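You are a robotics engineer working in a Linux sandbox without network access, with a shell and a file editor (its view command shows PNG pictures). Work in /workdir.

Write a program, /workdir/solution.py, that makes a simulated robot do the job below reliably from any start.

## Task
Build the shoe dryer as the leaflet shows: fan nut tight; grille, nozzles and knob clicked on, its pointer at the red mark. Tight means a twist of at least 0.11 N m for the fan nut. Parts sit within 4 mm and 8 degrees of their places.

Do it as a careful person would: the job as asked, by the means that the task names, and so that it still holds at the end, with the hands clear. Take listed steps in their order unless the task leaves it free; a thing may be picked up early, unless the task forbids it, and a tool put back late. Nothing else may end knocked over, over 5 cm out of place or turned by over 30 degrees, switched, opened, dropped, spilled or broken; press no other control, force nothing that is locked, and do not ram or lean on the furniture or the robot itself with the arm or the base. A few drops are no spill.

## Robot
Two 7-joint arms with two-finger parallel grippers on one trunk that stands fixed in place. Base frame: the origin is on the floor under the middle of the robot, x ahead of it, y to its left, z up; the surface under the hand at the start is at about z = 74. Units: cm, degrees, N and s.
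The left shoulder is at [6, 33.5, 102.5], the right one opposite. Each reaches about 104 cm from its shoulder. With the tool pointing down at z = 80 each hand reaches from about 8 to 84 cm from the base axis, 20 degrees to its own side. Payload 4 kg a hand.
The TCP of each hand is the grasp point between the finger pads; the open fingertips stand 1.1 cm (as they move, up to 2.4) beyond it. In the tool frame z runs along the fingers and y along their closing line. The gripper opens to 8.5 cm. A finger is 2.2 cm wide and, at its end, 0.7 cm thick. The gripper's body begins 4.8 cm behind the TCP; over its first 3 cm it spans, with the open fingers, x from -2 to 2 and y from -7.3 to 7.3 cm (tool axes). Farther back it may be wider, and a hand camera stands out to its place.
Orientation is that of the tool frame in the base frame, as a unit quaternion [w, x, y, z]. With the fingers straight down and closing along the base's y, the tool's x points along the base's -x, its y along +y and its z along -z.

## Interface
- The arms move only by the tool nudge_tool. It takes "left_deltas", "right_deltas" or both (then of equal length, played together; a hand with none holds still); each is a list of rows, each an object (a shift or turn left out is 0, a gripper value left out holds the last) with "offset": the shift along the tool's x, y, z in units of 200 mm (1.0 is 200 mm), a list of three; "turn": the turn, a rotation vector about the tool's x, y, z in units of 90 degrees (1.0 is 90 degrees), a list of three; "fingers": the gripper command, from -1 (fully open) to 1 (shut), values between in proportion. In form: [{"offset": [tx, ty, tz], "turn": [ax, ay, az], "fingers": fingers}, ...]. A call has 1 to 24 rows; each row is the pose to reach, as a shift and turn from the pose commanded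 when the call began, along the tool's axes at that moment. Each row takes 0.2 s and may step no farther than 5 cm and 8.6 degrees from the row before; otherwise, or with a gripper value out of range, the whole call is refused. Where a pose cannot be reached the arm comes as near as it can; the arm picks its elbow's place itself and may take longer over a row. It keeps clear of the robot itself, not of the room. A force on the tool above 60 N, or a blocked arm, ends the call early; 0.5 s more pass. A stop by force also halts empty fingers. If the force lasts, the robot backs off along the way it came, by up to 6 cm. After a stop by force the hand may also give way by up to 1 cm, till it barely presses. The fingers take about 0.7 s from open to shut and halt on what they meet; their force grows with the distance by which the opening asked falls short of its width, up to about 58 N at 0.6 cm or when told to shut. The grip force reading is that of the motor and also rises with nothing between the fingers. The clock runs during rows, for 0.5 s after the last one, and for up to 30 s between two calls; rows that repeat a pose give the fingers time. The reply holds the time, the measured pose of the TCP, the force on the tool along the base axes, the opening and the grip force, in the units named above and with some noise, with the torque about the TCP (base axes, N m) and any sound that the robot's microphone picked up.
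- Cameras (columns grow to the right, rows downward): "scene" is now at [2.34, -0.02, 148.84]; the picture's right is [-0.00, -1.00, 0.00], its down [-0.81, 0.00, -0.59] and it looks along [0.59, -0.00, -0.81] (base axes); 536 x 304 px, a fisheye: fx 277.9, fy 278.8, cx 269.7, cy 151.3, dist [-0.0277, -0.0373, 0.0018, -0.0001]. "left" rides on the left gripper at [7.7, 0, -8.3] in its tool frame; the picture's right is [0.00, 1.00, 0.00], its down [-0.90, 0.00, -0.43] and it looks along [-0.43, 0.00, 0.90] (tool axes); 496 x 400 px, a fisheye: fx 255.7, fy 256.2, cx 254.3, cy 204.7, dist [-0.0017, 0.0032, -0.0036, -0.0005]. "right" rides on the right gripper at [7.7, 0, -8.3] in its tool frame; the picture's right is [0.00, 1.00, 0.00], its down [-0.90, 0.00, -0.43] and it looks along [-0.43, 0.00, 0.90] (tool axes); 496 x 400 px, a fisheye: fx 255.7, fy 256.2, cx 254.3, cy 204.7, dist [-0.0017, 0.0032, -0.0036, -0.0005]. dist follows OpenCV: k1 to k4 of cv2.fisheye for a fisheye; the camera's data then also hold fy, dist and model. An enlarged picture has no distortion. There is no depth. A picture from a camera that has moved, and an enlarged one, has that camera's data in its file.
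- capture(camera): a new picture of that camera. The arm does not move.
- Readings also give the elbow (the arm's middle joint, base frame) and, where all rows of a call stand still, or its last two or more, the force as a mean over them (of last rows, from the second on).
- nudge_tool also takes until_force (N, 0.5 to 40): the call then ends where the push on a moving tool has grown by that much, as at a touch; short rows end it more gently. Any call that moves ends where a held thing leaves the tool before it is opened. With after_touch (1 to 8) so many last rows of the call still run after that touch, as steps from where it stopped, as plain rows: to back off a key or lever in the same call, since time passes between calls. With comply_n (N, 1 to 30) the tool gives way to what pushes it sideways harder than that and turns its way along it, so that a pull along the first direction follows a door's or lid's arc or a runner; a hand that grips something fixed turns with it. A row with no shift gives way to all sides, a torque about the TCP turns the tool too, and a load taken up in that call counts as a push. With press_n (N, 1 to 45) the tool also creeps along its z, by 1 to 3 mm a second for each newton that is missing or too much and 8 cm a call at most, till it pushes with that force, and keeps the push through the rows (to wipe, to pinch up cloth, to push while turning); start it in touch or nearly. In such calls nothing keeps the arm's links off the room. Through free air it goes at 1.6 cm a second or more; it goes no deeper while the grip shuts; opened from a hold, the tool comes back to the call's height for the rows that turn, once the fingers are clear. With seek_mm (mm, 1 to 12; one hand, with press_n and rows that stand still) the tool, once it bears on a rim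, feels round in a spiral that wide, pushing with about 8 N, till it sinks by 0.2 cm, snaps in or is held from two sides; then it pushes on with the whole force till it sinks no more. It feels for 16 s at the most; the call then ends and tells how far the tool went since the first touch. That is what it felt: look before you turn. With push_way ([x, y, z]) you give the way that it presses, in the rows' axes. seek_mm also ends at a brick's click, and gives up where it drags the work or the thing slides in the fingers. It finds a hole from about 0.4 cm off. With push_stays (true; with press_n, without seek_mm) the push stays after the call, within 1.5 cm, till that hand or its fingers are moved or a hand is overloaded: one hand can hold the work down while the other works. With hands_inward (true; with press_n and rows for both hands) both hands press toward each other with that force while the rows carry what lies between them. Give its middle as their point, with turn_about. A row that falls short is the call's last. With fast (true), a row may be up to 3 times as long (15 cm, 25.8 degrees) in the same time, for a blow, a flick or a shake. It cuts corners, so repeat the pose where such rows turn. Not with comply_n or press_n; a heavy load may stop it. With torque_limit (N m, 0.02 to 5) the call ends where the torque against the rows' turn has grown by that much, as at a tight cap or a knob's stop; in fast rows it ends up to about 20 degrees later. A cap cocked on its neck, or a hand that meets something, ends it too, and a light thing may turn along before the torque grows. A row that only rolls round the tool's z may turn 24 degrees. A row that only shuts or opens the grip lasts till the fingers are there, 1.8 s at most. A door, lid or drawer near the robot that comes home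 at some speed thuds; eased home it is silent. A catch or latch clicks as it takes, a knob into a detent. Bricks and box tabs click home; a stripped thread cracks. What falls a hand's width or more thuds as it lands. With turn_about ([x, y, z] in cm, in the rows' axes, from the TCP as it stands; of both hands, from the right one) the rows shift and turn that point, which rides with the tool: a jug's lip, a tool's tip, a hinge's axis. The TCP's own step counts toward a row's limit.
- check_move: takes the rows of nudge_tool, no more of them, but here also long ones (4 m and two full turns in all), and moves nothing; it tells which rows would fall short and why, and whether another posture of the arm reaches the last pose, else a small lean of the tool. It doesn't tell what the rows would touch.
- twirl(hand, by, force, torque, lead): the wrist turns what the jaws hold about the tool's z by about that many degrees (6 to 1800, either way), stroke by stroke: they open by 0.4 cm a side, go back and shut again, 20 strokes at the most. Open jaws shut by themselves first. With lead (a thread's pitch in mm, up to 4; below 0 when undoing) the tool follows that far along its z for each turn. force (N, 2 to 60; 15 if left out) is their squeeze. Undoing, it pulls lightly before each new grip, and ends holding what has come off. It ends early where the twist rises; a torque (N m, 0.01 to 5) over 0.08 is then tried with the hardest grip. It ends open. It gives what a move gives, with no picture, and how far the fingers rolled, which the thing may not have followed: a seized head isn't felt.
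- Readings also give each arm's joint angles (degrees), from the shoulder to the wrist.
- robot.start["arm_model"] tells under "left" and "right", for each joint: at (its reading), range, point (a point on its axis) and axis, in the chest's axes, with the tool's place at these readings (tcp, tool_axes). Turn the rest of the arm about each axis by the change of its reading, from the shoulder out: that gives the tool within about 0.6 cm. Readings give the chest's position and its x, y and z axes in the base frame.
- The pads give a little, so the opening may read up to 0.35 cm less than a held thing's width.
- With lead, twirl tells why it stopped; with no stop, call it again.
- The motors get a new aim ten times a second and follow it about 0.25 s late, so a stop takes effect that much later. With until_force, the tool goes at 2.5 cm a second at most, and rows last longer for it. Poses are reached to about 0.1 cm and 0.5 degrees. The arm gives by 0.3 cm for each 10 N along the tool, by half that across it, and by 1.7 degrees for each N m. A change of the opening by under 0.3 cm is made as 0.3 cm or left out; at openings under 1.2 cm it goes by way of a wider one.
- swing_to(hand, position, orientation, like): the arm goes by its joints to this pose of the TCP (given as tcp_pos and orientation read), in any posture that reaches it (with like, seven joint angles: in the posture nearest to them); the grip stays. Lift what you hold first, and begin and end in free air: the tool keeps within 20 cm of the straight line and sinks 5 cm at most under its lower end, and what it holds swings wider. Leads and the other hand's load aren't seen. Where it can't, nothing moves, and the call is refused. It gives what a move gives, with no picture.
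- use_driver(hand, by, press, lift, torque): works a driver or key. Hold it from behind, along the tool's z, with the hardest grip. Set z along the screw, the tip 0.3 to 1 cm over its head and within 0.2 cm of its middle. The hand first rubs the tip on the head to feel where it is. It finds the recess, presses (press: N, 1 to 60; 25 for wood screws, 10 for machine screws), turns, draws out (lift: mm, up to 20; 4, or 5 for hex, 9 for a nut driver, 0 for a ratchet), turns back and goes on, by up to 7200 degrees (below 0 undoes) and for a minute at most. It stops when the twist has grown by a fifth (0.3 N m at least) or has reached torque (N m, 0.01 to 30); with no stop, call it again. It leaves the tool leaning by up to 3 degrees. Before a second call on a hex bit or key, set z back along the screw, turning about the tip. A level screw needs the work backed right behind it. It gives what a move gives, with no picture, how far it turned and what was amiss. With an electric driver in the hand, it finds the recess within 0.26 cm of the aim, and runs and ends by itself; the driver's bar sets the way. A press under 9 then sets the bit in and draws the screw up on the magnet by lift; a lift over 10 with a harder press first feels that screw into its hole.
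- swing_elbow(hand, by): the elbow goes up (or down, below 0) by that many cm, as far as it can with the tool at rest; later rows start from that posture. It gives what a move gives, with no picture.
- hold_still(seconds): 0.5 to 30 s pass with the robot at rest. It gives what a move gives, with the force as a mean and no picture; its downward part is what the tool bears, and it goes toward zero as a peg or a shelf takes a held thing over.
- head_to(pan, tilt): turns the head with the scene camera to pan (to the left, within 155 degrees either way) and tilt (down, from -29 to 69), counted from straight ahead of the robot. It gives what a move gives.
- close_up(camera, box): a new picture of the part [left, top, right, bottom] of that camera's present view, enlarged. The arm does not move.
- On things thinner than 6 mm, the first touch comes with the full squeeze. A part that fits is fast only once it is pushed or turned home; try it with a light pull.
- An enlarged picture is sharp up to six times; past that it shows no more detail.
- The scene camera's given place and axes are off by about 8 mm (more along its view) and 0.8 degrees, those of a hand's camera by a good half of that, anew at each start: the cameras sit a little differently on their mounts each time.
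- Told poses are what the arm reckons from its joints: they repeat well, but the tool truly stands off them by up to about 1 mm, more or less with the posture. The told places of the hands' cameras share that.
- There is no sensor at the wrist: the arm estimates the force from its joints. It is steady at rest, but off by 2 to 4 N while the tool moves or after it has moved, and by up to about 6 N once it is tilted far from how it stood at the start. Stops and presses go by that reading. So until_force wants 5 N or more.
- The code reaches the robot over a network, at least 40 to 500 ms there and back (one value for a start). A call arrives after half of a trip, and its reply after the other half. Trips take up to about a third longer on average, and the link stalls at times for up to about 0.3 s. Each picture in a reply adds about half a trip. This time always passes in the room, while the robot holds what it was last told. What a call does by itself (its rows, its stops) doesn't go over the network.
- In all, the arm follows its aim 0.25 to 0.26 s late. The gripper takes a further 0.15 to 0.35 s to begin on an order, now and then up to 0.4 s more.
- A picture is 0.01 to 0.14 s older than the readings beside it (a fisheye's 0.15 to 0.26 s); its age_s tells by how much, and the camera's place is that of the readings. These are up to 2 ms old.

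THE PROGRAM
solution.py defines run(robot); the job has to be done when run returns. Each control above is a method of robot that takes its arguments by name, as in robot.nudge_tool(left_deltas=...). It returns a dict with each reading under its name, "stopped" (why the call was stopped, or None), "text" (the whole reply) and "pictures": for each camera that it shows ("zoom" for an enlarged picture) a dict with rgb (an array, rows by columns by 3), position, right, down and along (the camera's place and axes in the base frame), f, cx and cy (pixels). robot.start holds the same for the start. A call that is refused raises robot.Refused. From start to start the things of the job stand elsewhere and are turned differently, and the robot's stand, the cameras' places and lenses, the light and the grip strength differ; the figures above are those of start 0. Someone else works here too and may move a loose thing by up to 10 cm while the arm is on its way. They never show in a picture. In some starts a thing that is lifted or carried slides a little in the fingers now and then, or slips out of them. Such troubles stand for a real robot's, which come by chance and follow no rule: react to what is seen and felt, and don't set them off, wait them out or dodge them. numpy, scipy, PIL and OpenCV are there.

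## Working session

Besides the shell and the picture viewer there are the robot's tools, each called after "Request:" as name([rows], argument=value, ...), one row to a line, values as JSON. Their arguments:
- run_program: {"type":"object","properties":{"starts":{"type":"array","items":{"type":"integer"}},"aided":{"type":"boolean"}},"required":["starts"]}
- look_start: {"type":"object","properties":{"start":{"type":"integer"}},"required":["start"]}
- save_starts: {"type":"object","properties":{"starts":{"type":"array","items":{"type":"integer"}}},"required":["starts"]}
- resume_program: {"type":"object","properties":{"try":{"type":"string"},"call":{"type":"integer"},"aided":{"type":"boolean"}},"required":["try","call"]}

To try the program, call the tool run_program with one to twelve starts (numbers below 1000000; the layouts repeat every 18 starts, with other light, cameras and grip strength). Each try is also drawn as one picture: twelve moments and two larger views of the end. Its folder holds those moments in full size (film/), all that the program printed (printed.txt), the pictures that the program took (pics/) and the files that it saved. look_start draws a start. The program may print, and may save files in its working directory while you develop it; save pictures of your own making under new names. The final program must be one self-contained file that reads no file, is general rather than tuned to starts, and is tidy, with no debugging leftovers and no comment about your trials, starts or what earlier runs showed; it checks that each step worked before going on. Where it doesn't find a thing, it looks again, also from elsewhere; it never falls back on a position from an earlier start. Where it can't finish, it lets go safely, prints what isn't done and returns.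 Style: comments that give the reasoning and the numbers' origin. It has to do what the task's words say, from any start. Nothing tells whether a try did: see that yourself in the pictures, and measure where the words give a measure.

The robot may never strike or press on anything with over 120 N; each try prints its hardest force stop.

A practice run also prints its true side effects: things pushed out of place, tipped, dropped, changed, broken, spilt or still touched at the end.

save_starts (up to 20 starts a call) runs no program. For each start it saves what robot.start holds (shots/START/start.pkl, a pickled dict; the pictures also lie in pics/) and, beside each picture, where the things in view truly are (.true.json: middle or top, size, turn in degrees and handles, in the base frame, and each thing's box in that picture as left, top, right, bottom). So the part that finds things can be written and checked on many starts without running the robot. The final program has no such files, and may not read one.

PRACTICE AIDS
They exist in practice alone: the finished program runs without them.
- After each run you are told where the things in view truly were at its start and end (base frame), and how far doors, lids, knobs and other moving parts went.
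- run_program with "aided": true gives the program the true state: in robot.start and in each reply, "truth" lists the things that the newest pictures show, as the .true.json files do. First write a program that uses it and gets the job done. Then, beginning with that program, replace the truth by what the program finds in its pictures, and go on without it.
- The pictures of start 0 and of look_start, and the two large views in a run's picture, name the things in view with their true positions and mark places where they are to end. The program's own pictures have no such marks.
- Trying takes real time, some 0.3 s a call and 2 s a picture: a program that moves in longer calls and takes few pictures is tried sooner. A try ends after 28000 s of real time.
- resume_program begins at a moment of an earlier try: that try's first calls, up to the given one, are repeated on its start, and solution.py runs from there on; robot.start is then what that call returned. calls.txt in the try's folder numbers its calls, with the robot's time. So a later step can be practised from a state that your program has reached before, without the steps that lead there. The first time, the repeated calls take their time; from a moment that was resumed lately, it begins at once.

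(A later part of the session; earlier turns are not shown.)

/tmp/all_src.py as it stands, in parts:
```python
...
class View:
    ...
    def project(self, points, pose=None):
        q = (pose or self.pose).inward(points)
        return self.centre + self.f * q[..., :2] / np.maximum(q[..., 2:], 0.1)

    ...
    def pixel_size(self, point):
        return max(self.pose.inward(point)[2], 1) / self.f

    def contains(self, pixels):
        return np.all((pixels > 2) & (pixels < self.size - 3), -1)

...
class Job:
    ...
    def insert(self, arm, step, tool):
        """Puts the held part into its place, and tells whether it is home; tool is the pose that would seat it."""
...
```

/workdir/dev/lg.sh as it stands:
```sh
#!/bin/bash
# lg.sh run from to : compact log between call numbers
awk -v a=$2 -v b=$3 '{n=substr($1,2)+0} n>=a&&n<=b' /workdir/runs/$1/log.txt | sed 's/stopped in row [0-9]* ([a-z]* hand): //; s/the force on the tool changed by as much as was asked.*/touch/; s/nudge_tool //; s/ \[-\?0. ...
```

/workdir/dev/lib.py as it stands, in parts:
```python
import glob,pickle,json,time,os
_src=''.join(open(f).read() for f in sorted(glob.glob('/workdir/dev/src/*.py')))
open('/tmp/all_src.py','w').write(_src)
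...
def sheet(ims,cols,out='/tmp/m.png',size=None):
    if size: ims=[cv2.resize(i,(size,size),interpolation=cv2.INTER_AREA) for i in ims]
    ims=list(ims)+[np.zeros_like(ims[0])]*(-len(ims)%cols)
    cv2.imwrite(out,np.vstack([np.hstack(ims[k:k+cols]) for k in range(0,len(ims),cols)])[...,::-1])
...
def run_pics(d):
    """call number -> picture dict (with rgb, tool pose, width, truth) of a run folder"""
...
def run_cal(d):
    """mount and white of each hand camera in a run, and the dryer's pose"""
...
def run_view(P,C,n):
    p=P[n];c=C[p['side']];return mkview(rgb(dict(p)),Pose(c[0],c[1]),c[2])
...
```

```bash
cd /workdir; echo START7; dev/lg.sh 017_start7 140 260 | grep -v "identify orange"; dev/lg.sh 017_start7 490 502 | grep -v "identify orange"; echo START3; dev/lg.sh 017_start3 62 135
```

```text
START7
[141 473s]   fit pick knob score 0.84 shown 1.00 n 445 moved [-0.01, 0.1, 0.01] [0.0, 0.0, 1.5] err[0.05, 0.09, 0.02] truetilt 0 dyaw 1
[144 481s]   gripped 2.97
[146 486s]     {} z 86.62 F [-1.9, -0.5, 0.1] heard: thud / the held thing left the tool; 
[146 486s] TROUBLE Trouble a part slipped out of the fingers ['advance', 'install', 'carry', 'travel', 'go', 'follow', 'nudge']
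[167 520s]   fit refined dryer score 0.56 shown 0.42 n 1929 moved [-0.02, 0.06, 0.0] [0.0, 0.0, -0.1] [54.09, -11.95, 80.39]
[167 520s]  try_place
[169 535s]   fit identify knob score 0.11 shown 1.00 n 447 moved [-0.01, 0.08, 0.35] err[1.29, 40.02, 3.85] truetilt 0 dyaw -129
[169 535s]   fit identify knob score 0.10 shown 1.00 n 447 moved [0.0, 0.08, 0.0] [0.0, 0.0, 1.3] err[1.29, 40.1, 3.85] truetilt 0 dyaw -155
[169 535s]   inspect None
[173 542s]   pressed proud -0.92
[174 542s]   fit identify knob score 0.11 shown 1.00 n 446 moved [-0.01, 0.08, 0.36] err[1.28, 40.02, 3.87] truetilt 0 dyaw -129
[174 542s]   fit identify knob score 0.10 shown 1.00 n 446 moved [0.01, 0.08, 0.0] [0.0, 0.0, 1.4] err[1.29, 40.1, 3.87] truetilt 0 dyaw -155
[174 542s]   inspect None
[174 542s]  examine orange nozzle [49.2, 31.9, 77.3] tilt 85
[181 570s]  examined [49.1, 32.0, 77.4] score 0.68 tilt 85 
[181 570s]  examine knob [45.6, -22.9, 80.8] tilt 175
[188 588s]   fit identify knob score 0.50 shown 0.79 n 367 moved [0.09, 0.07, 0.17] [1.5, 1.3, -0.0] err[2.63, 29.15, 2.97] truetilt 0 dyaw 51
[188 588s]   fit identify knob score 0.47 shown 0.75 n 358 moved [0.07, 0.04, 0.38] [-11.6, -0.7, 0.6] err[2.64, 29.29, 2.81] truetilt 0 dyaw 154
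[188 588s]   fit identify knob score 0.34 shown 0.89 n 691 moved [0.03, 0.15, 0.4] [2.9, 2.9, -0.7] err[2.64, 29.15, 3.2] truetilt 0 dyaw -130
[188 588s]   fit identify knob score 0.35 shown 0.89 n 689 moved [-0.0, 0.0, -0.7] err[2.64, 29.15, 3.2] truetilt 0 dyaw 110
[188 588s]   fit identify knob score 0.26 shown 0.80 n 612 moved [-0.01, 0.21, -0.01] [-3.3, 1.1, -1.3] err[2.56, 29.71, 2.49] truetilt 0 dyaw -28
[188 588s]   fit identify knob score 0.25 shown 0.73 n 556 moved [0.0, 0.02, 0.0] [-0.0, -0.0, -0.8] err[2.56, 29.73, 2.49] truetilt 0 dyaw 85
[188 588s]  examined [45.6, -22.8, 81.0] score 0.50 tilt 173 err[2.63, 29.15, 2.97] truetilt 0 dyaw 51
[188 588s]  examine knob [45.4, -1.1, 80.6] tilt 175
[194 602s]   fit identify knob score 0.49 shown 0.77 n 344 moved [0.2, 0.08, 0.34] [-6.1, -0.2, 0.5] err[2.62, 50.73, 2.99] truetilt 0 dyaw 51
[194 602s]   fit identify knob score 0.43 shown 0.67 n 301 moved [-0.21, 0.11, 0.02] [1.8, -10.3, -3.9] err[2.8, 51.3, 2.37] truetilt 0 dyaw 154
[194 602s]   fit identify knob score 0.33 shown 0.86 n 654 moved [0.1, -0.02, 0.52] [-2.3, 8.9, -2.0] err[2.66, 50.77, 3.14] truetilt 0 dyaw -132
[194 602s]   fit identify knob score 0.32 shown 0.86 n 653 moved [0.0, 0.0, -0.0] err[2.66, 50.77, 3.14] truetilt 0 dyaw -101
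[194 602s]   fit identify knob score 0.29 shown 0.80 n 608 moved [0.28, -0.02, 0.21] [-3.3, -8.9, -1.8] err[2.93, 51.2, 2.57] truetilt 0 dyaw -25
[194 602s]   fit identify knob score 0.30 shown 0.80 n 611 moved [0.02, -0.02, 0.0] [0.0, -0.0, -1.5] err[2.94, 51.18, 2.57] truetilt 0 dyaw 165
[194 602s]  examined [45.6, -1.2, 81.0] score 0.49 tilt 172 err[2.62, 50.73, 2.99] truetilt 0 dyaw 51
[194 602s]  examine knob [42.7, 30.3, 75.2] tilt 175
[202 621s]   fit identify knob score 0.54 shown 1.00 n 543 moved [-0.29, -0.14, 0.12] [-4.3, 3.1, 0.2] err[-0.65, 82.02, -2.67] truetilt 0 dyaw 51
[202 621s]   fit identify knob score 0.58 shown 1.00 n 549 moved [0.03, -0.02, -0.04] [8.9, -10.7, -0.8] err[-0.5, 81.97, -2.4] truetilt 0 dyaw -103
[202 621s]   fit identify knob score 0.58 shown 1.00 n 896 moved [-0.12, -0.37, 0.21] [-5.1, -1.9, -5.7] err[-0.47, 81.96, -2.58] truetilt 0 dyaw -135
[202 621s]   fit identify knob score 0.57 shown 1.00 n 896 moved [-0.0, 0.0, -0.0] err[-0.47, 81.96, -2.58] truetilt 0 dyaw 3
[202 621s]   fit identify knob score 0.48 shown 1.00 n 881 moved [0.19, 0.1, -0.27] [5.0, -9.7, 0.7] err[-0.68, 81.86, -2.53] truetilt 0 dyaw 77
[202 621s]   fit identify knob score 0.47 shown 1.00 n 883 moved [0.0, 0.0, 0.1] err[-0.68, 81.86, -2.53] truetilt 0 dyaw -7
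[202 621s]  examined [42.5, 30.1, 75.6] score 0.58 tilt 173 err[-0.5, 81.97, -2.4] truetilt 0 dyaw -103
[202 621s] survey: missing [] dryer [54.09, -11.95, 80.39] 0.02 odd [('orange nozzle', [49.1, 32.0, 77.4], 85, ''), ('knob', [42.5, 30.1, 75.6], 173, 'err[-0.5, 81.97, -2.4] truetilt 0 dyaw 
[202 621s] == step 4 knob
[202 621s]  plan right tilt 135 merit -5.6 from [42.6, 30.1, 76.6] ptilt 173 to [33.6, 3.0, 76.4]
[207 633s]   fit pick knob score 0.52 shown 1.00 n 245 moved [-0.3, -0.09, 0.0] [0.0, 0.0, -0.6] err[-0.8, 81.88, -2.4] truetilt 0 dyaw -104
[209 639s]     {'until_force': 9} z 77.32 F [-1.8, -1.1, 3.0] touch
[210 641s] TROUBLE Trouble the fingers met something beside the knob ['advance', 'pick']
[232 680s]   fit refined dryer score 0.54 shown 0.42 n 1924 moved [-0.01, -0.01, 0.0] [54.09, -11.96, 80.39]
[232 680s]  try_place
[234 694s]   fit identify knob score 0.11 shown 1.00 n 447 moved [-0.01, 0.05, 0.35] err[-3.82, 20.59, 5.96] truetilt 180 dyaw -136
[234 694s]   fit identify knob score 0.10 shown 1.00 n 447 moved [0.01, 0.08, 0.0] [0.0, 0.0, 1.2] err[-3.81, 20.67, 5.96] truetilt 180 dyaw -162
[234 694s]   inspect None
[238 702s]   pressed proud -0.97
[239 702s]   fit identify knob score 0.11 shown 1.00 n 447 moved [-0.0, 0.07, 0.37] err[-3.81, 20.62, 5.98] truetilt 180 dyaw -136
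[239 702s]   fit identify knob score 0.10 shown 1.00 n 447 moved [0.01, 0.07, 0.0] [0.0, 0.0, 1.3] err[-3.81, 20.69, 5.98] truetilt 180 dyaw -162
[239 702s]   inspect None
[239 702s]  examine orange nozzle [49.2, 31.9, 77.4] tilt 85
[246 729s]  examined [49.2, 31.9, 77.4] score 0.67 tilt 85 
[246 729s]  examine knob [35.6, 30.3, 75.4] tilt 175
[253 746s]   fit identify knob score 0.59 shown 1.00 n 544 moved [0.29, 0.13, 0.22] [-2.1, 3.7, 0.4] err[-12.24, 62.92, -0.32] truetilt 180 dyaw 44
[253 746s]   fit identify knob score 0.57 shown 1.00 n 545 moved [0.03, -0.06, 0.18] [7.7, -11.2, -0.5] err[-12.25, 62.9, -0.32] truetilt 180 dyaw -110
[253 746s]   fit identify knob score 0.49 shown 1.00 n 884 moved [0.05, 0.08, 0.11] [-1.8, 2.0, 3.8] err[-12.38, 62.94, -0.43] truetilt 180 dyaw -132
[253 746s]   fit identify knob score 0.48 shown 1.00 n 884 moved [0.0, -0.01, 0.0] [-0.0, -0.0, 0.8] err[-12.38, 62.94, -0.43] truetilt 180 dyaw 22
[253 746s]   fit identify knob score 0.47 shown 1.00 n 870 moved [0.14, 0.05, -0.04] [4.3, -9.2, -2.1] err[-12.48, 62.8, -0.44] truetilt 180 dyaw 68
[253 746s]   fit identify knob score 0.48 shown 1.00 n 870 moved [0.0, -0.0, 0.2] err[-12.48, 62.8, -0.44] truetilt 180 dyaw 83
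[253 746s]  examined [35.9, 30.4, 75.6] score 0.59 tilt 173 err[-12.24, 62.92, -0.32] truetilt 180 dyaw 44
[253 746s] survey: missing [] dryer [54.09, -11.96, 80.39] -0.01 odd [('orange nozzle', [49.2, 31.9, 77.4], 85, ''), ('knob', [35.9, 30.4, 75.6], 173, 'err[-12.24, 62.92, -0.32] truetilt 180
[253 746s] == step 4 knob
[253 746s]  plan right tilt 135 merit -5.7 from [36.0, 30.4, 76.6] ptilt 173 to [33.6, 3.0, 76.4]
[257 758s] TROUBLE Trouble the right arm was held up ['advance', 'pick', 'travel', 'go']
[497 1342s]   fit identify knob score 0.59 shown 1.00 n 548 moved [0.07, 0.08, 0.22] [-0.5, -5.8, -0.6] err[-12.28, 62.91, -0.33] truetilt 180 dyaw 44
[497 1342s]   fit identify knob score 0.55 shown 1.00 n 533 moved [-0.2, -0.12, -0.12] [5.7, -10.5, -0.9] err[-12.48, 62.82, -0.64] truetilt 180 dyaw -111
[497 1342s]   fit identify knob score 0.57 shown 1.00 n 882 moved [0.28, -0.02, 0.08] [-4.7, -3.9, -0.0] err[-12.25, 62.89, -0.46] truetilt 180 dyaw -136
[497 1342s]   fit identify knob score 0.57 shown 1.00 n 882 moved [-0.0, 0.0, -0.8] err[-12.25, 62.89, -0.46] truetilt 180 dyaw 157
[497 1342s]   fit identify knob score 0.49 shown 1.00 n 873 moved [0.19, 0.1, 0.0] [5.2, -10.6, -3.1] err[-12.45, 62.83, -0.42] truetilt 180 dyaw 67
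[497 1342s]   fit identify knob score 0.50 shown 1.00 n 875 moved [-0.0, 0.01, 0.0] [-0.0, 0.0, -1.0] err[-12.45, 62.83, -0.42] truetilt 180 dyaw 162
[497 1342s]  examined [35.8, 30.4, 75.6] score 0.59 tilt 176 err[-12.28, 62.91, -0.33] truetilt 180 dyaw 44
[497 1342s] survey: missing [] dryer [54.09, -11.97, 80.39] -0.03 odd [('orange nozzle', [49.2, 31.9, 77.5], 85, ''), ('knob', [35.8, 30.4, 75.6], 176, 'err[-12.28, 62.91, -0.33] truetilt 18
[497 1342s] == step 4 knob
[497 1342s]  plan left tilt 135 merit -6.8 from [35.8, 30.3, 76.6] ptilt 176 to [33.2, -3.5, 76.4]
[500 1347s]   fit pick knob score 0.39 shown 1.00 n 344 moved [0.2, 0.36, 0.01] [0.0, 0.0, 0.2] err[-12.08, 63.27, -0.32] truetilt 180 dyaw 44
[500 1347s] TROUBLE Trouble the knob is not where it was seen ['advance', 'pick']
START3
[63 133s]   fit identify fan wheel score 0.80 shown 1.00 n 459 moved [0.08, -0.02, 0.05] err[-0.1, -0.03, 0.06] truetilt 0
[63 133s]   fit identify fan wheel score 0.49 shown 1.00 n 457 moved [0.1, -0.0, -0.12] err[-0.08, -0.01, 1.0] truetilt 0
[63 133s]   fit identify fan wheel score 0.40 shown 0.97 n 445 moved [0.15, 0.0, -0.11] err[-0.04, -0.01, 2.11] truetilt 0
[63 133s]   fit identify fan wheel score 0.41 shown 0.92 n 421 moved [0.09, 0.04, 0.16] err[-0.09, 0.03, 3.48] truetilt 0
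[63 133s]   inspect proud 0.05
[63 133s] == step 1 fan nut
[63 133s]  plan right tilt 0 merit -2.4 from [57.2, -25.7, 74.9] ptilt 0 to [58.9, 8.0, 79.7]
[66 138s]   fit pick fan nut score 0.89 shown 1.00 n 256 moved [-0.08, 0.03, -0.0] err[-0.12, 0.06, 0.07] truetilt 0
[69 144s]   gripped 2.27
[72 150s]   fit see_load fan nut score 0.80 shown 1.00 n 97 moved [-0.05, -0.03, -0.05] [-0.2, 0.2, 0.0] err[-0.17, -0.09, -0.01] truetilt 0
[72 150s]   fit aim dryer score 0.58 shown 0.49 n 281 moved [-0.04, -0.03, 0.0] [58.88, 7.96, 80.42]
[74 154s]     {'until_force': 9} z 83.14 F [-0.8, -0.3, -0.8] touch
[75 162s]     twirl {'hand': 'right', 'by': 90, 'force': 30, 'torque': 0.05, 'lead': 1.25} z 83.09 F [1.2, -1.6, 0.9] fingers rolled: 90.0
[75 162s]   inserted gap 0.66 xy [0.01, 0.14] home False
[78 165s]   fit identify fan nut score 0.45 shown 0.85 n 208 moved [0.07, 0.07, -0.21] err[-0.05, 0.03, -0.89] truetilt 0
[78 165s]   inspect None
[81 170s]     {'until_force': 9} z 84.07 F [0.4, -1.1, 1.3] touch
[82 172s]   pressed proud 0.69
[83 172s]   fit identify fan nut score 0.43 shown 0.88 n 204 moved [0.09, 0.07, -0.21] err[-0.03, 0.03, -0.9] truetilt 0
[83 172s]   inspect None
[83 172s] TROUBLE Trouble the fan nut is not home ['advance', 'install']
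[104 203s]   fit refined dryer score 0.60 shown 0.57 n 2578 moved [0.04, 0.04, 0.0] [0.0, 0.0, 0.1] [58.92, 8.0, 80.42]
[104 203s]  try_place
[107 224s]   fit identify fan nut score 0.87 shown 1.00 n 245 moved [-0.01, -0.01, 0.57] err[-0.09, -0.01, -0.12] truetilt 0
[107 224s]   inspect proud 0.57
[107 224s]  plan left tilt 0 merit -1.5 from [58.9, 8.0, 80.2] ptilt 0 to [58.9, 8.0, 79.7]
[110 227s]   fit pick fan nut score 0.88 shown 1.00 n 238 moved [-0.03, 0.0, 0.0] err[-0.12, -0.01, -0.12] truetilt 0
[113 233s]   gripped 2.27
[114 297s]     twirl {'hand': 'left', 'by': 1800, 'force': 30, 'torque': 0.15, 'lead': 1.25} z 82.76 F [2.1, 1.5, -1.7] fingers rolled: 910.0
[115 357s]     twirl {'hand': 'left', 'by': 1800, 'force': 30, 'torque': 0.15, 'lead': 1.25} z 82.55 F [1.0, 1.4, -2.2] fingers rolled: 710.0
[116 408s]     twirl {'hand': 'left', 'by': 1800, 'force': 30, 'torque': 0.15, 'lead': 1.25} z 82.45 F [1.3, -0.2, -1.0] fingers rolled: 425.0 / stopped: the twist at the wrist rose to the t
[119 411s]   fit identify fan nut score 0.88 shown 1.00 n 237 moved [0.06, -0.07, 0.06] err[-0.02, -0.07, 0.08] truetilt 0
[119 411s]   inspect proud 0.06
[122 417s]     {'until_force': 9} z 83.33 F [1.7, 1.3, 0.9] touch
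[123 419s]   pressed proud -0.04
[124 419s]   fit identify fan nut score 0.87 shown 1.00 n 229 moved [0.07, -0.06, 0.09] err[-0.01, -0.06, 0.11] truetilt 0
[124 419s]   inspect proud 0.09
[124 419s] survey: missing [] dryer [58.92, 8.0, 80.42] -0.01 odd []
[124 419s] == step 2 filter
[124 419s]  plan left tilt 10 merit 0.6 from [54.5, -16.0, 74.9] ptilt 0 to [58.9, 8.0, 81.1]
[127 423s]   fit pick filter score 0.89 shown 0.99 n 401 moved [-0.05, -0.02, -0.0] err[-0.07, 0.01, 0.04] truetilt 0
[130 429s]   gripped 1.51
[133 434s]   fit see_load filter score 0.92 shown 0.82 n 357 moved [0.05, -0.03, -0.04] [-0.1, -0.1, 0.0] err[-0.08, -0.08, -0.01] truetilt 0
[133 434s]   fit aim dryer score 0.60 shown 0.32 n 189 moved [0.06, -0.02, 0.0] [0.0, 0.0, 0.1] [58.99, 7.98, 80.42]
```

```bash
cd /workdir; cat > /tmp/d.py <<'E'
import sys;sys.path.insert(0,'/workdir/dev')
from lib import *
d='/workdir/runs/017_start7'
P=run_pics(d);C=run_cal(d)
T=[t for t in P[167]['truth'] if 'knob' in t['name']];print(T)
ims=[]
for n in range(147,260):
    if n in P and P[n]['side']!='scene':
        v=run_view(P,C,n)
        t=[t for t in P[n]['truth'] or [] if 'knob' in t['name']]
        if not t: continue
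        c=np.array(t[0]['centre']);u=v.project(c[None])[0]
        if v.contains(u[None])[0]:
            h=int(4/v.pixel_size(c));M=np.float32([[150/h,0,150-u[0]*150/h],[0,150/h,150-u[1]*150/h]])
            im=cv2.warpAffine(v.rgb,M,(300,300),flags=cv2.INTER_CUBIC);im=np.uint8(255*(im/255)**.6);cv2.putText(im,f"{n} {t[0]['tilt']}",(5,20),0,.6,(255,255,0),1);ims.append(im);print(n,c,t[0]['tilt'])
sheet(ims[:8],4)
E
python3 /tmp/d.py
```

```text
[]
226 [ 48.1 -32.5  75.9] 180
228 [ 48.1 -32.5  75.9] 180
230 [ 48.1 -32.5  75.9] 180
232 [ 48.1 -32.5  75.9] 180
```

View /tmp/m.png

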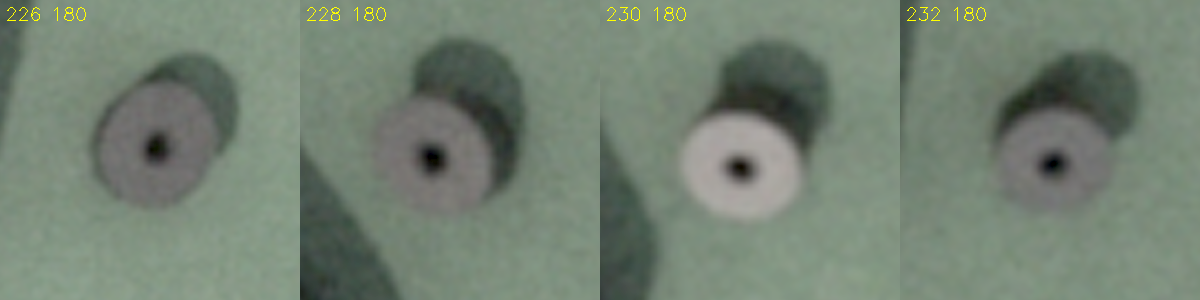

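```bash
cd /workdir; ls; wc -l dev/src/*.py dev/hooks.py; cat dev/mk.sh; cat dev/src/00_head.py dev/src/10_geometry.py dev/src/20_things.py
```

```text
dev
pics
runs
shots
solution.py
start0
tools_truth.py
   18 dev/src/00_head.py
  233 dev/src/10_geometry.py
  174 dev/src/20_things.py
  289 dev/src/30_vision.py
  195 dev/src/40_arm.py
  269 dev/src/50_bench.py
  395 dev/src/60_job.py
   74 dev/hooks.py
 1647 total
#!/bin/bash
# mk.sh [extra dev files...]: builds solution.py
cd /workdir; cat dev/src/*.py "$@" > solution.py; python3 -m pyflakes solution.py 2>/dev/null | head; python3 -c "import ast;ast.parse(open('solution.py').read())"; wc -l solution.py
"""Builds the shoe dryer in the leaflet's order.

Lengths are in cm, angles in degrees, forces in N, places in the robot's base frame.

Every thing is known by its shape.  One model of that shape serves to find it in pictures
(its edges), to tell what it hides, and to keep the hands clear of it (its distance field).
"""
from collections import Counter
from contextlib import suppress
from dataclasses import dataclass, replace
from functools import cache, cached_property
from itertools import product

import cv2
import numpy as np
from scipy.ndimage import distance_transform_edt, maximum_filter1d
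from scipy.optimize import least_squares
from scipy.spatial.transform import Rotation, Slerp


# ---------------------------------------------------------------------------- geometry

UP = np.array([0.0, 0.0, 1.0])
DOWN_AXES = np.diag([-1.0, 1.0, -1.0])  # the tool pointing down, closing along y


def length(v):
    return np.linalg.norm(v, axis=-1)


def unit(v):
    return v / (length(v)[..., None] + 1e-12)


def dot(a, b):
    return np.sum(a * b, axis=-1)


def wrap(angle):
    return (angle + 180) % 360 - 180


def heading(v):
    return np.degrees(np.arctan2(v[..., 1], v[..., 0]))


def turn(vector):
    """Rotation matrix, or a stack of them, from rotation vectors in degrees."""
    return Rotation.from_rotvec(vector, degrees=True).as_matrix()


def turn_vector(R):
    return Rotation.from_matrix(R).as_rotvec(degrees=True)


def turn_between(a, b):
    """The least rotation that takes direction a to direction b."""
    axis = np.cross(a, b)
    return turn(unit(axis) * np.degrees(np.arctan2(length(axis), dot(a, b))))


def spin(angle):
    """Rotation about z."""
    return turn(np.multiply.outer(angle, UP))


def lean(angle):
    """Rotation about y."""
    return turn(np.multiply.outer(angle, [0.0, 1.0, 0.0]))


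class Pose:
    """A place p with axes R (columns); both may be stacks of the same length."""

    def __init__(self, p=(0, 0, 0), R=np.eye(3)):
        p, R = np.asarray(p, float), np.asarray(R, float)
        stack = np.broadcast_shapes(p.shape[:-1], R.shape[:-2])
        self.p, self.R = np.broadcast_to(p, stack + (3,)), np.broadcast_to(R, stack + (3, 3))

    def __matmul__(self, other):
        return Pose(self.p + (self.R @ other.p[..., None])[..., 0], self.R @ other.R)

    def __getitem__(self, index):
        return Pose(self.p[index], self.R[index])

    def __len__(self):
        return len(self.p)

    @staticmethod
    def join(stacks):
        return Pose(np.concatenate([s.p for s in stacks]), np.concatenate([s.R for s in stacks]))

    @property
    def axis(self):
        return self.R[..., 2]

    @property
    def tilt(self):
        return np.degrees(np.arccos(np.clip(self.axis[..., 2], -1, 1)))

    def inverse(self):
        back = np.swapaxes(self.R, -1, -2)
        return Pose(-(back @ self.p[..., None])[..., 0], back)

    def outward(self, points):
        """Own coordinates (n by 3) to outer ones."""
        return points @ np.swapaxes(self.R, -1, -2) + self.p[..., None, :]

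    def inward(self, points):
        return (points - self.p) @ self.R

    def raised(self, by):
        return Pose(self.p + np.multiply.outer(by, UP), self.R)

    def backed(self, by):
        return self @ Pose(-np.multiply.outer(by, UP))

    def at_height(self, z):
        return self.raised(z - self.p[..., 2])


class Round:
    """A solid of revolution about z, from its outline (r, z) taken anticlockwise."""

    CELL, BORDER = 0.025, 3.0

    def __init__(self, outline, at=(0, 0), painted=(), faint=()):
        self.corners = np.array(outline, float)
        self.at = np.array([*at, 0.0])
        self.painted = painted  # circles (r, z) where only the colour changes
        self.faint = faint  # the like, but they show only from close by
        rim = spin(np.arange(0, 360, 15))[:, 0]
        rings = np.concatenate([np.linspace(a, b, int(length(b - a) / 2) + 1, endpoint=False)
                                for a, b in zip(self.corners, np.roll(self.corners, -1, 0))])
        self.hull = self.at + np.concatenate([r * rim + z * UP for r, z in rings])
        self.low = np.array([0, self.corners[:, 1].min() - self.BORDER])
        columns, rows = ((self.corners.max(0) + self.BORDER - self.low) / self.CELL).astype(int)
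        inside = np.zeros((rows, columns), np.uint8)
        cv2.fillPoly(inside, [np.rint((self.corners - self.low) / self.CELL).astype(np.int32)], 1)
        self.field = self.CELL * (cv2.distanceTransform(1 - inside, cv2.DIST_L2, 5)
                                  - cv2.distanceTransform(inside, cv2.DIST_L2, 5))

    def distance(self, points):
        q = points - self.at
        column = np.hypot(q[..., 0], q[..., 1]) / self.CELL
        row = (q[..., 2] - self.low[1]) / self.CELL
        i = np.clip(row + 0.5, 0, self.field.shape[0] - 1).astype(int)
        j = np.minimum(column + 0.5, self.field.shape[1] - 1).astype(int)
        beyond = np.hypot(row - i, column - j)
        return np.hypot(self.field[i, j], self.CELL * beyond * (beyond > 1)) * np.sign(self.field[i, j])

    def edges(self, eye, spacing):
        """Points on sharp rims and on the contour seen from eye, with their tangents."""
        eye = eye - self.at
        reach, side = np.hypot(*eye[:2]) + 1e-6, np.arctan2(eye[1], eye[0])
        run = np.roll(self.corners, -1, 0) - self.corners
        normals = unit(run[:, ::-1] * [1, -1])
        points, tangents = [np.empty((0, 3))], [np.empty((0, 3))]

        def ring(r, z, keep):
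            count = max(12, int(2 * np.pi * r / spacing))
            a = np.arange(count) * 2 * np.pi / count
            a = side + a[keep(np.cos(a))]
            points.append(np.c_[r * np.cos(a), r * np.sin(a), np.full(len(a), z)])
            tangents.append(np.c_[-np.sin(a), np.cos(a), np.zeros(len(a))])

        for r, z in (*self.painted, *(self.faint if spacing < 0.14 else ())):
            ring(r, z, np.isfinite)
        for k, (r, z) in enumerate(self.corners):
            before, after = normals[k - 1], normals[k]
            if r > 0 and before[0] * after[1] > before[1] * after[0]:  # hollow corners hardly show
                def seen(cos):
                    faces = [n[0] * (reach * cos - r) + n[1] * (eye[2] - z) > 0 for n in (before, after)]
                    sharp = before @ after < 0.8
                    return faces[0] | faces[1] if sharp else faces[0] ^ faces[1]
                ring(r, z, seen)
            if abs(after[0]) > 0.05 and r + run[k, 0] / 2 > 0:
                # A wall's contour lies where its normal is square to the line of sight.
                cos = (r - after[1] * (eye[2] - z) / after[0]) / reach
                if abs(cos) < 1 and after[0] > 0:
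                    shown = length(run[k]) * reach / length(eye)
                    count = int(shown / spacing + 0.7)
                    along = self.corners[k] + run[k] * ((np.arange(count) + 0.5) / max(count, 1))[:, None]
                    for a in side + np.arccos(cos) * np.array([-1, 1]):
                        frame = np.array([[np.cos(a), np.sin(a), 0], UP])
                        points.append(along @ frame)
                        tangents.append(np.tile(unit(run[k]) @ frame, (count, 1)))
        return np.concatenate(points) + self.at, np.concatenate(tangents)


class Block:
    """A box with rounded edges, or with rounded upright edges only."""

    def __init__(self, middle, size, rounding=0.0, corner=0.0):
        self.middle, self.half = np.array(middle, float), np.array(size) / 2
        self.rounding, self.corner = rounding, corner
        self.hull = self.middle + self.half * (np.array(list(np.ndindex(3, 3, 3))) - 1)

    def distance(self, points):
        q = np.abs(points - self.middle) - self.half + self.rounding
        flat = q[..., :2] + self.corner
        q = np.stack([length(np.maximum(flat, 0)) + np.minimum(flat.max(-1), 0) - self.corner, q[..., 2]], -1)
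        return length(np.maximum(q, 0)) + np.minimum(q.max(-1), 0) - self.rounding

    def edges(self, eye, spacing):
        points, tangents = [], []
        for k in range(2 if self.corner else 3):
            along, first, second = np.roll(np.eye(3), -k, 0)
            half = self.half[k] - self.rounding - self.corner
            count = max(2, int(2 * half / spacing))
            line = np.outer(np.linspace(-half, half, count), along)
            for out in (first + second, first - second, second - first, -first - second):
                core = self.middle + out * (self.half - self.rounding)
                normal = unit(np.cross(along, eye - core))
                normal = normal * np.sign(normal @ out)
                on_contour = np.all(normal * out > -1e-6)
                if on_contour or not self.rounding:
                    points.append(core + line + normal * self.rounding)
                    tangents.append(np.tile(along, (count, 1)))
        return np.concatenate(points), np.concatenate(tangents)


class Shape:
    """Solids less holes, with lines painted on them."""

    def __init__(self, solids, holes=(), lines=()):
        self.solids, self.holes, self.lines = solids, holes, np.array(lines, float)
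        self.hull = np.concatenate([s.hull for s in solids])
        self.middle = (self.hull.min(0) + self.hull.max(0)) / 2
        self.size = 2 * length(self.hull - self.middle).max()

    def distance(self, points):
        d = np.min([s.distance(points) for s in self.solids], axis=0)
        for hole in self.holes:
            d = np.maximum(d, -hole.distance(points))
        return d

    def hides(self, points, eye):
        """Which points lie behind the shape's own material."""
        steps = np.cumsum(np.linspace(0.08, 0.4, 48))
        rays = points[:, None] + unit(eye - points)[:, None] * steps[:, None]
        return self.distance(rays).min(1) < -0.05

    def edges(self, eye, spacing):
        found = [s.edges(eye, spacing) for s in self.solids]
        for a, b in self.lines:
            count = max(2, int(length(b - a) / spacing))
            found.append((a + np.outer((np.arange(count) + 0.5) / count, b - a), np.tile(unit(b - a), (count, 1))))
        points, tangents = (np.concatenate(x) for x in zip(*found))
        seen = ~self.hides(points, eye) & (points[:, 2] > -0.01)  # what is sunk into the plate shows no edge
        return points[seen], tangents[seen]


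# ---------------------------------------------------------------------------- the kit
# All sizes were measured in calibrated close-ups.  A part's origin is the middle of its foot.

def oblong(x, y, z, half_x, half_y):
    corners = [(x + a * half_x, y + b * half_y, z) for a, b in ((1, 1), (-1, 1), (-1, -1), (1, -1))]
    return list(zip(corners, corners[1:] + corners[:1]))


@dataclass(frozen=True)
class Grip:
    """A way to hold a part; the yaws are those of the tool about the part's axis."""
    height: float  # of the pads on the part
    beyond: float  # how far the fingertips go past that
    width: float
    yaws: tuple = tuple(range(0, 360, 15))
    tilts: tuple = (0, 10, 19, 28)  # a tilted tool reaches farther

    @property
    def opening(self):
        return min(self.width + 1.4, 8.5)

    def tools(self, tilt):
        """Poses of the tool in the part's frame, tilted about the closing line."""
        R = spin(np.array(self.yaws)) @ lean(tilt) @ DOWN_AXES
        # Tilted, one corner of each pad dips; under 30 degrees the grip moves up to make room for it.
        height = self.height + 0.01 * abs(tilt) * (abs(tilt) < 30)
        return Pose(height * UP + (self.beyond - tip_reach(self.width)) * R[..., 2], R)


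@dataclass(frozen=True, eq=False)
class Mark:
    """Paint that tells apart those turns of a part that leave its outline the same."""
    turns: Pose
    bright: np.ndarray
    dark: np.ndarray


@dataclass(frozen=True, eq=False)
class Kind:
    name: str
    shape: Shape
    tint: tuple  # log(red / green) and log(blue / green), less those of the white plate
    grips: tuple  # from above
    waists: tuple = ()  # from the side, to right a part that has fallen over
    mark: Mark = None
    straddle: float = 0  # the opening at which the fingertips press on its top


def pipe_kind(name, h):
    outline = [(0, 0), (1.6, 0), (1.6, h - 1.9), (2, h - 1.9), (2, h - 1.5), (1.6, h - 1.5), (1.6, h), (0, h)]
    return Kind(name, Shape([Round(outline, painted=[(1.33, 0), (1.33, h)])]), (0, 0), (Grip(h - 0.6, 0.6, 3.2),),
                tuple(Grip(z, 0.7, 3.2) for z in (h - 4.5, h / 2 + 1)), straddle=1.8)


def nozzle_kind(name, tint):
    outline = [(0, 0), (2.07, 0), (2.07, 1.7), (2.3, 2.3), (2.55, 3), (2.56, 4), (2.3, 4.9), (1.8, 5.55), (1.05, 6.04), (0, 6.2)]
    return Kind(name, Shape([Round(outline, painted=[(1.65, 0)])]), tint, (Grip(3.5, 1.3, 5.1),), (Grip(3.5, 0.9, 5.1),))


def patch(xs, ys, zs):
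    return np.array(list(product(xs, ys, zs)), float)


FAN = Kind("fan wheel", Shape([Round([(0.46, 0), (3.78, 0), (3.78, 2.17), (3.38, 2.17), (3.38, 0.3), (1.1, 0.3),
                                      (1.1, 2.8), (0.46, 2.8)])]),
           (-0.77, 0.05), (Grip(2.25, 0.5, 2.2),), (Grip(1.4, 0.3, 7.55),), straddle=1.3)
NUT = Kind("fan nut", Shape([Round([(0, 0), (1.12, 0), (1.12, 1.3), (0, 1.3)], painted=[(0.46, 0), (0.46, 1.3)])]),
           (0.15, -0.7), (Grip(0.85, 0.45, 2.3, tilts=(0,)),), (Grip(0.9, 0.1, 2.3),))
FILTER = Kind("filter", Shape([Round([(0, 0), (4.3, 0), (4.3, 0.67), (0.75, 0.67), (0.75, 2.05), (0, 2.05)],
                                     painted=[(3.98, 0.67)])]),
              (0.11, -0.66), (Grip(1.55, 0.5, 1.6),))
GRILLE = Kind("grille", Shape([Round([(5.02, 0), (5.42, 0), (5.42, 2), (1.1, 2), (1.1, 3.62), (0, 3.62), (0, 1.7), (5.02, 1.7)],
                                     painted=[(r, 2) for r in (5.03, 4.54, 4.23, 3.7, 3.4, 2.85, 2.53)])]),
              (0, 0), (Grip(2.95, 0.6, 2.2),))
# The knob's white pointer lies along its x.
KNOB = Kind("knob", Shape([Round([(0, 0), (1.5, 0), (1.5, 1.83), (1.35, 2.03), (0, 2.03)])], lines=oblong(0.7, 0, 2.04, 0.7, 0.2)),
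            (0, 0), (Grip(1.45, 0.5, 3.0),), (Grip(1.3, 0.2, 3.0),),
            Mark(Pose(R=spin(np.arange(0, 360, 3))), patch((0.3, 0.6, 0.9, 1.2), (-0.08, 0.08), [2.04]),
                 patch((0.3, 0.6, 0.9, 1.1), (-0.45, 0.45), [2.04])))
# The cartridge is square; its lettering runs along the top of both broad faces.
CARTRIDGE = Kind("cartridge", Shape([Block((0, 0, 2.5), (2.2, 5, 5), rounding=0.3)]),
                 (0.24, 0.54), (Grip(4.2, 0.8, 5, (0, 180)), Grip(4.2, 0.8, 2.2, (90, 270))),
                 (Grip(2.8, 0.3, 5, (0, 180)), Grip(2.8, 0.3, 2.2, (90, 270))),
                 Mark(Pose(2.5 * UP, turn(np.outer((0, 90, 180, 270), (1, 0, 0)))) @ Pose(-2.5 * UP),
                      *(patch((-1.11, 1.11), np.linspace(-1, 1, 9), zs) for zs in ((3.8, 4.1), (0.9, 1.2)))))
STRAINER = Kind("strainer", Shape([Round([(0, 0), (1.58, 0), (1.58, 1.5), (1.35, 1.5), (1.35, 0.2), (0, 0.2)],
                                         painted=[(1.35, 0)], faint=[(1.35, 0.2)])]),
                (0, 0), (Grip(1.2, 0.35, 3.2),), (Grip(1.0, 0.1, 3.2),), straddle=2.2)
PIPES = LONG_PIPE, SHORT_PIPE = pipe_kind("long pipe", 14), pipe_kind("short pipe", 9)
BLUE_NOZZLE, ORANGE_NOZZLE = nozzle_kind("blue nozzle", (-0.43, 0.56)), nozzle_kind("orange nozzle", (0.57, -0.7))

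# The dryer's origin is the middle of the fan well, level with the plate's edge; x runs from dial to slot.
SOCKETS = [(8.38, -10.8), (8.38, 10.8), (-8.38, -10.8), (-8.38, 10.8)]
DRYER = Shape(
    [Block((0, 0, -2.8), (24.95, 28.95, 5.6), corner=3),
     Round([(4.08, -1), (5.6, -1), (5.6, 0.9), (4.94, 1.25), (4.94, 2.27), (4.6, 2.27), (4.38, 2.08), (4.38, 0.55), (4.08, 0.55)])]
    + [Round([(1.66, -1), (2.24, -1), (2.24, 1.5), (1.85, 1.5), (1.66, 1.3)], at=s) for s in SOCKETS],
    holes=[Round([(0, -3.9), (4.08, -3.9), (4.08, 6), (0, 6)]), Block((9.62, 0, 0), (2.6, 5.3, 4.9))]
    + [Round([(0, -2.65), (1.66, -2.65), (1.66, 3), (0, 3)], at=s) for s in SOCKETS],
    lines=oblong(9.62, 0, 0, 1.3, 2.65))
LEAFLET = Shape([Block((0, 0, 15), (0.1, 42.2, 30.1))])
BUMP = Shape([Block((0, 0, 0), (1, 1, 1), rounding=0.5)])  # whatever a fingertip has met
BOARD, TABLE = -5.5, -6.4  # heights from the plate
LOW, HIGH = BOARD + 5, BOARD + 14  # heights to travel over: that of most parts, and that of the long pipes
BOARD_TINT = (-0.21, -0.12)


@dataclass(frozen=True, eq=False)
class Step:
    """One part and its place; heights are those of the part's foot, from the plate."""
    kind: Kind
    at: tuple
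    seat: float
    rim: float  # where the part first meets what takes it
    push: float = 14  # through the grip, in which parts slide from 35 N on
    clicks: bool = False

    @property
    def pose(self):
        return Pose((*self.at, self.seat))

    @property
    def depth(self):
        return self.rim - self.seat

    @property
    def fall(self):
        """The fingers can't follow a strainer into its socket: it is let go under the rim."""
        return self.depth - 0.55 if self.kind is STRAINER else 0


# The leaflet's order.  The red mark lies along x from the knob.  A pipe stands on its strainer;
# the long ones, with the blue nozzles, go on the slot's side.
STEPS = [Step(FAN, (0, 0), -3.6, 0.2), Step(NUT, (0, 0), -0.75, 0.2, push=0), Step(FILTER, (0, 0), 0.65, 2.35),
         Step(GRILLE, (0, 0), 1.38, 2.35, push=28, clicks=True), Step(KNOB, (-9.8, 0), 0.1, 1.15, push=28, clicks=True),
         Step(CARTRIDGE, (9.62, 0), -2.55, 0.1, push=28),
         *(Step(STRAINER, s, -2.55, 1.6, push=0) for s in SOCKETS),
         *(Step(LONG_PIPE if s[0] > 0 else SHORT_PIPE, s, -1, 1.6) for s in SOCKETS),
         *(Step(BLUE_NOZZLE, s, 11.5, 13, push=28, clicks=True) for s in SOCKETS[:2]),
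         *(Step(ORANGE_NOZZLE, s, 6.5, 8, push=28, clicks=True) for s in SOCKETS[2:])]


@dataclass(eq=False)
class Thing:
    """A shape where it stands in the room."""
    shape: Shape
    pose: Pose
    kind: Kind = None

    @property
    def middle(self):
        return self.pose.outward(self.shape.middle[None])[0]

    @property
    def hull(self):
        return self.pose.outward(self.shape.hull)

    def distance(self, points):
        """Exact nearby, too small farther off."""
        d = length(points - self.middle) - self.shape.size / 2
        d[d < 8] = self.shape.distance(self.pose.inward(points[d < 8]))
        return d

    def overlaps(self, other):
        points = np.concatenate([self.hull, (self.hull + self.middle) / 2])
        concentric = length(self.middle - other.middle) < min(self.shape.size, other.shape.size, 6) / 3  # as thin walls may be
        return concentric or other.distance(points).min() < -0.45

    def may_hide(self, points, eye):
        rays, spans = unit(eye - points), self.middle - points
        misses = length(spans - rays * np.maximum(dot(spans, rays), 0)[:, None])
        return np.any(misses < self.shape.size / 2)
```

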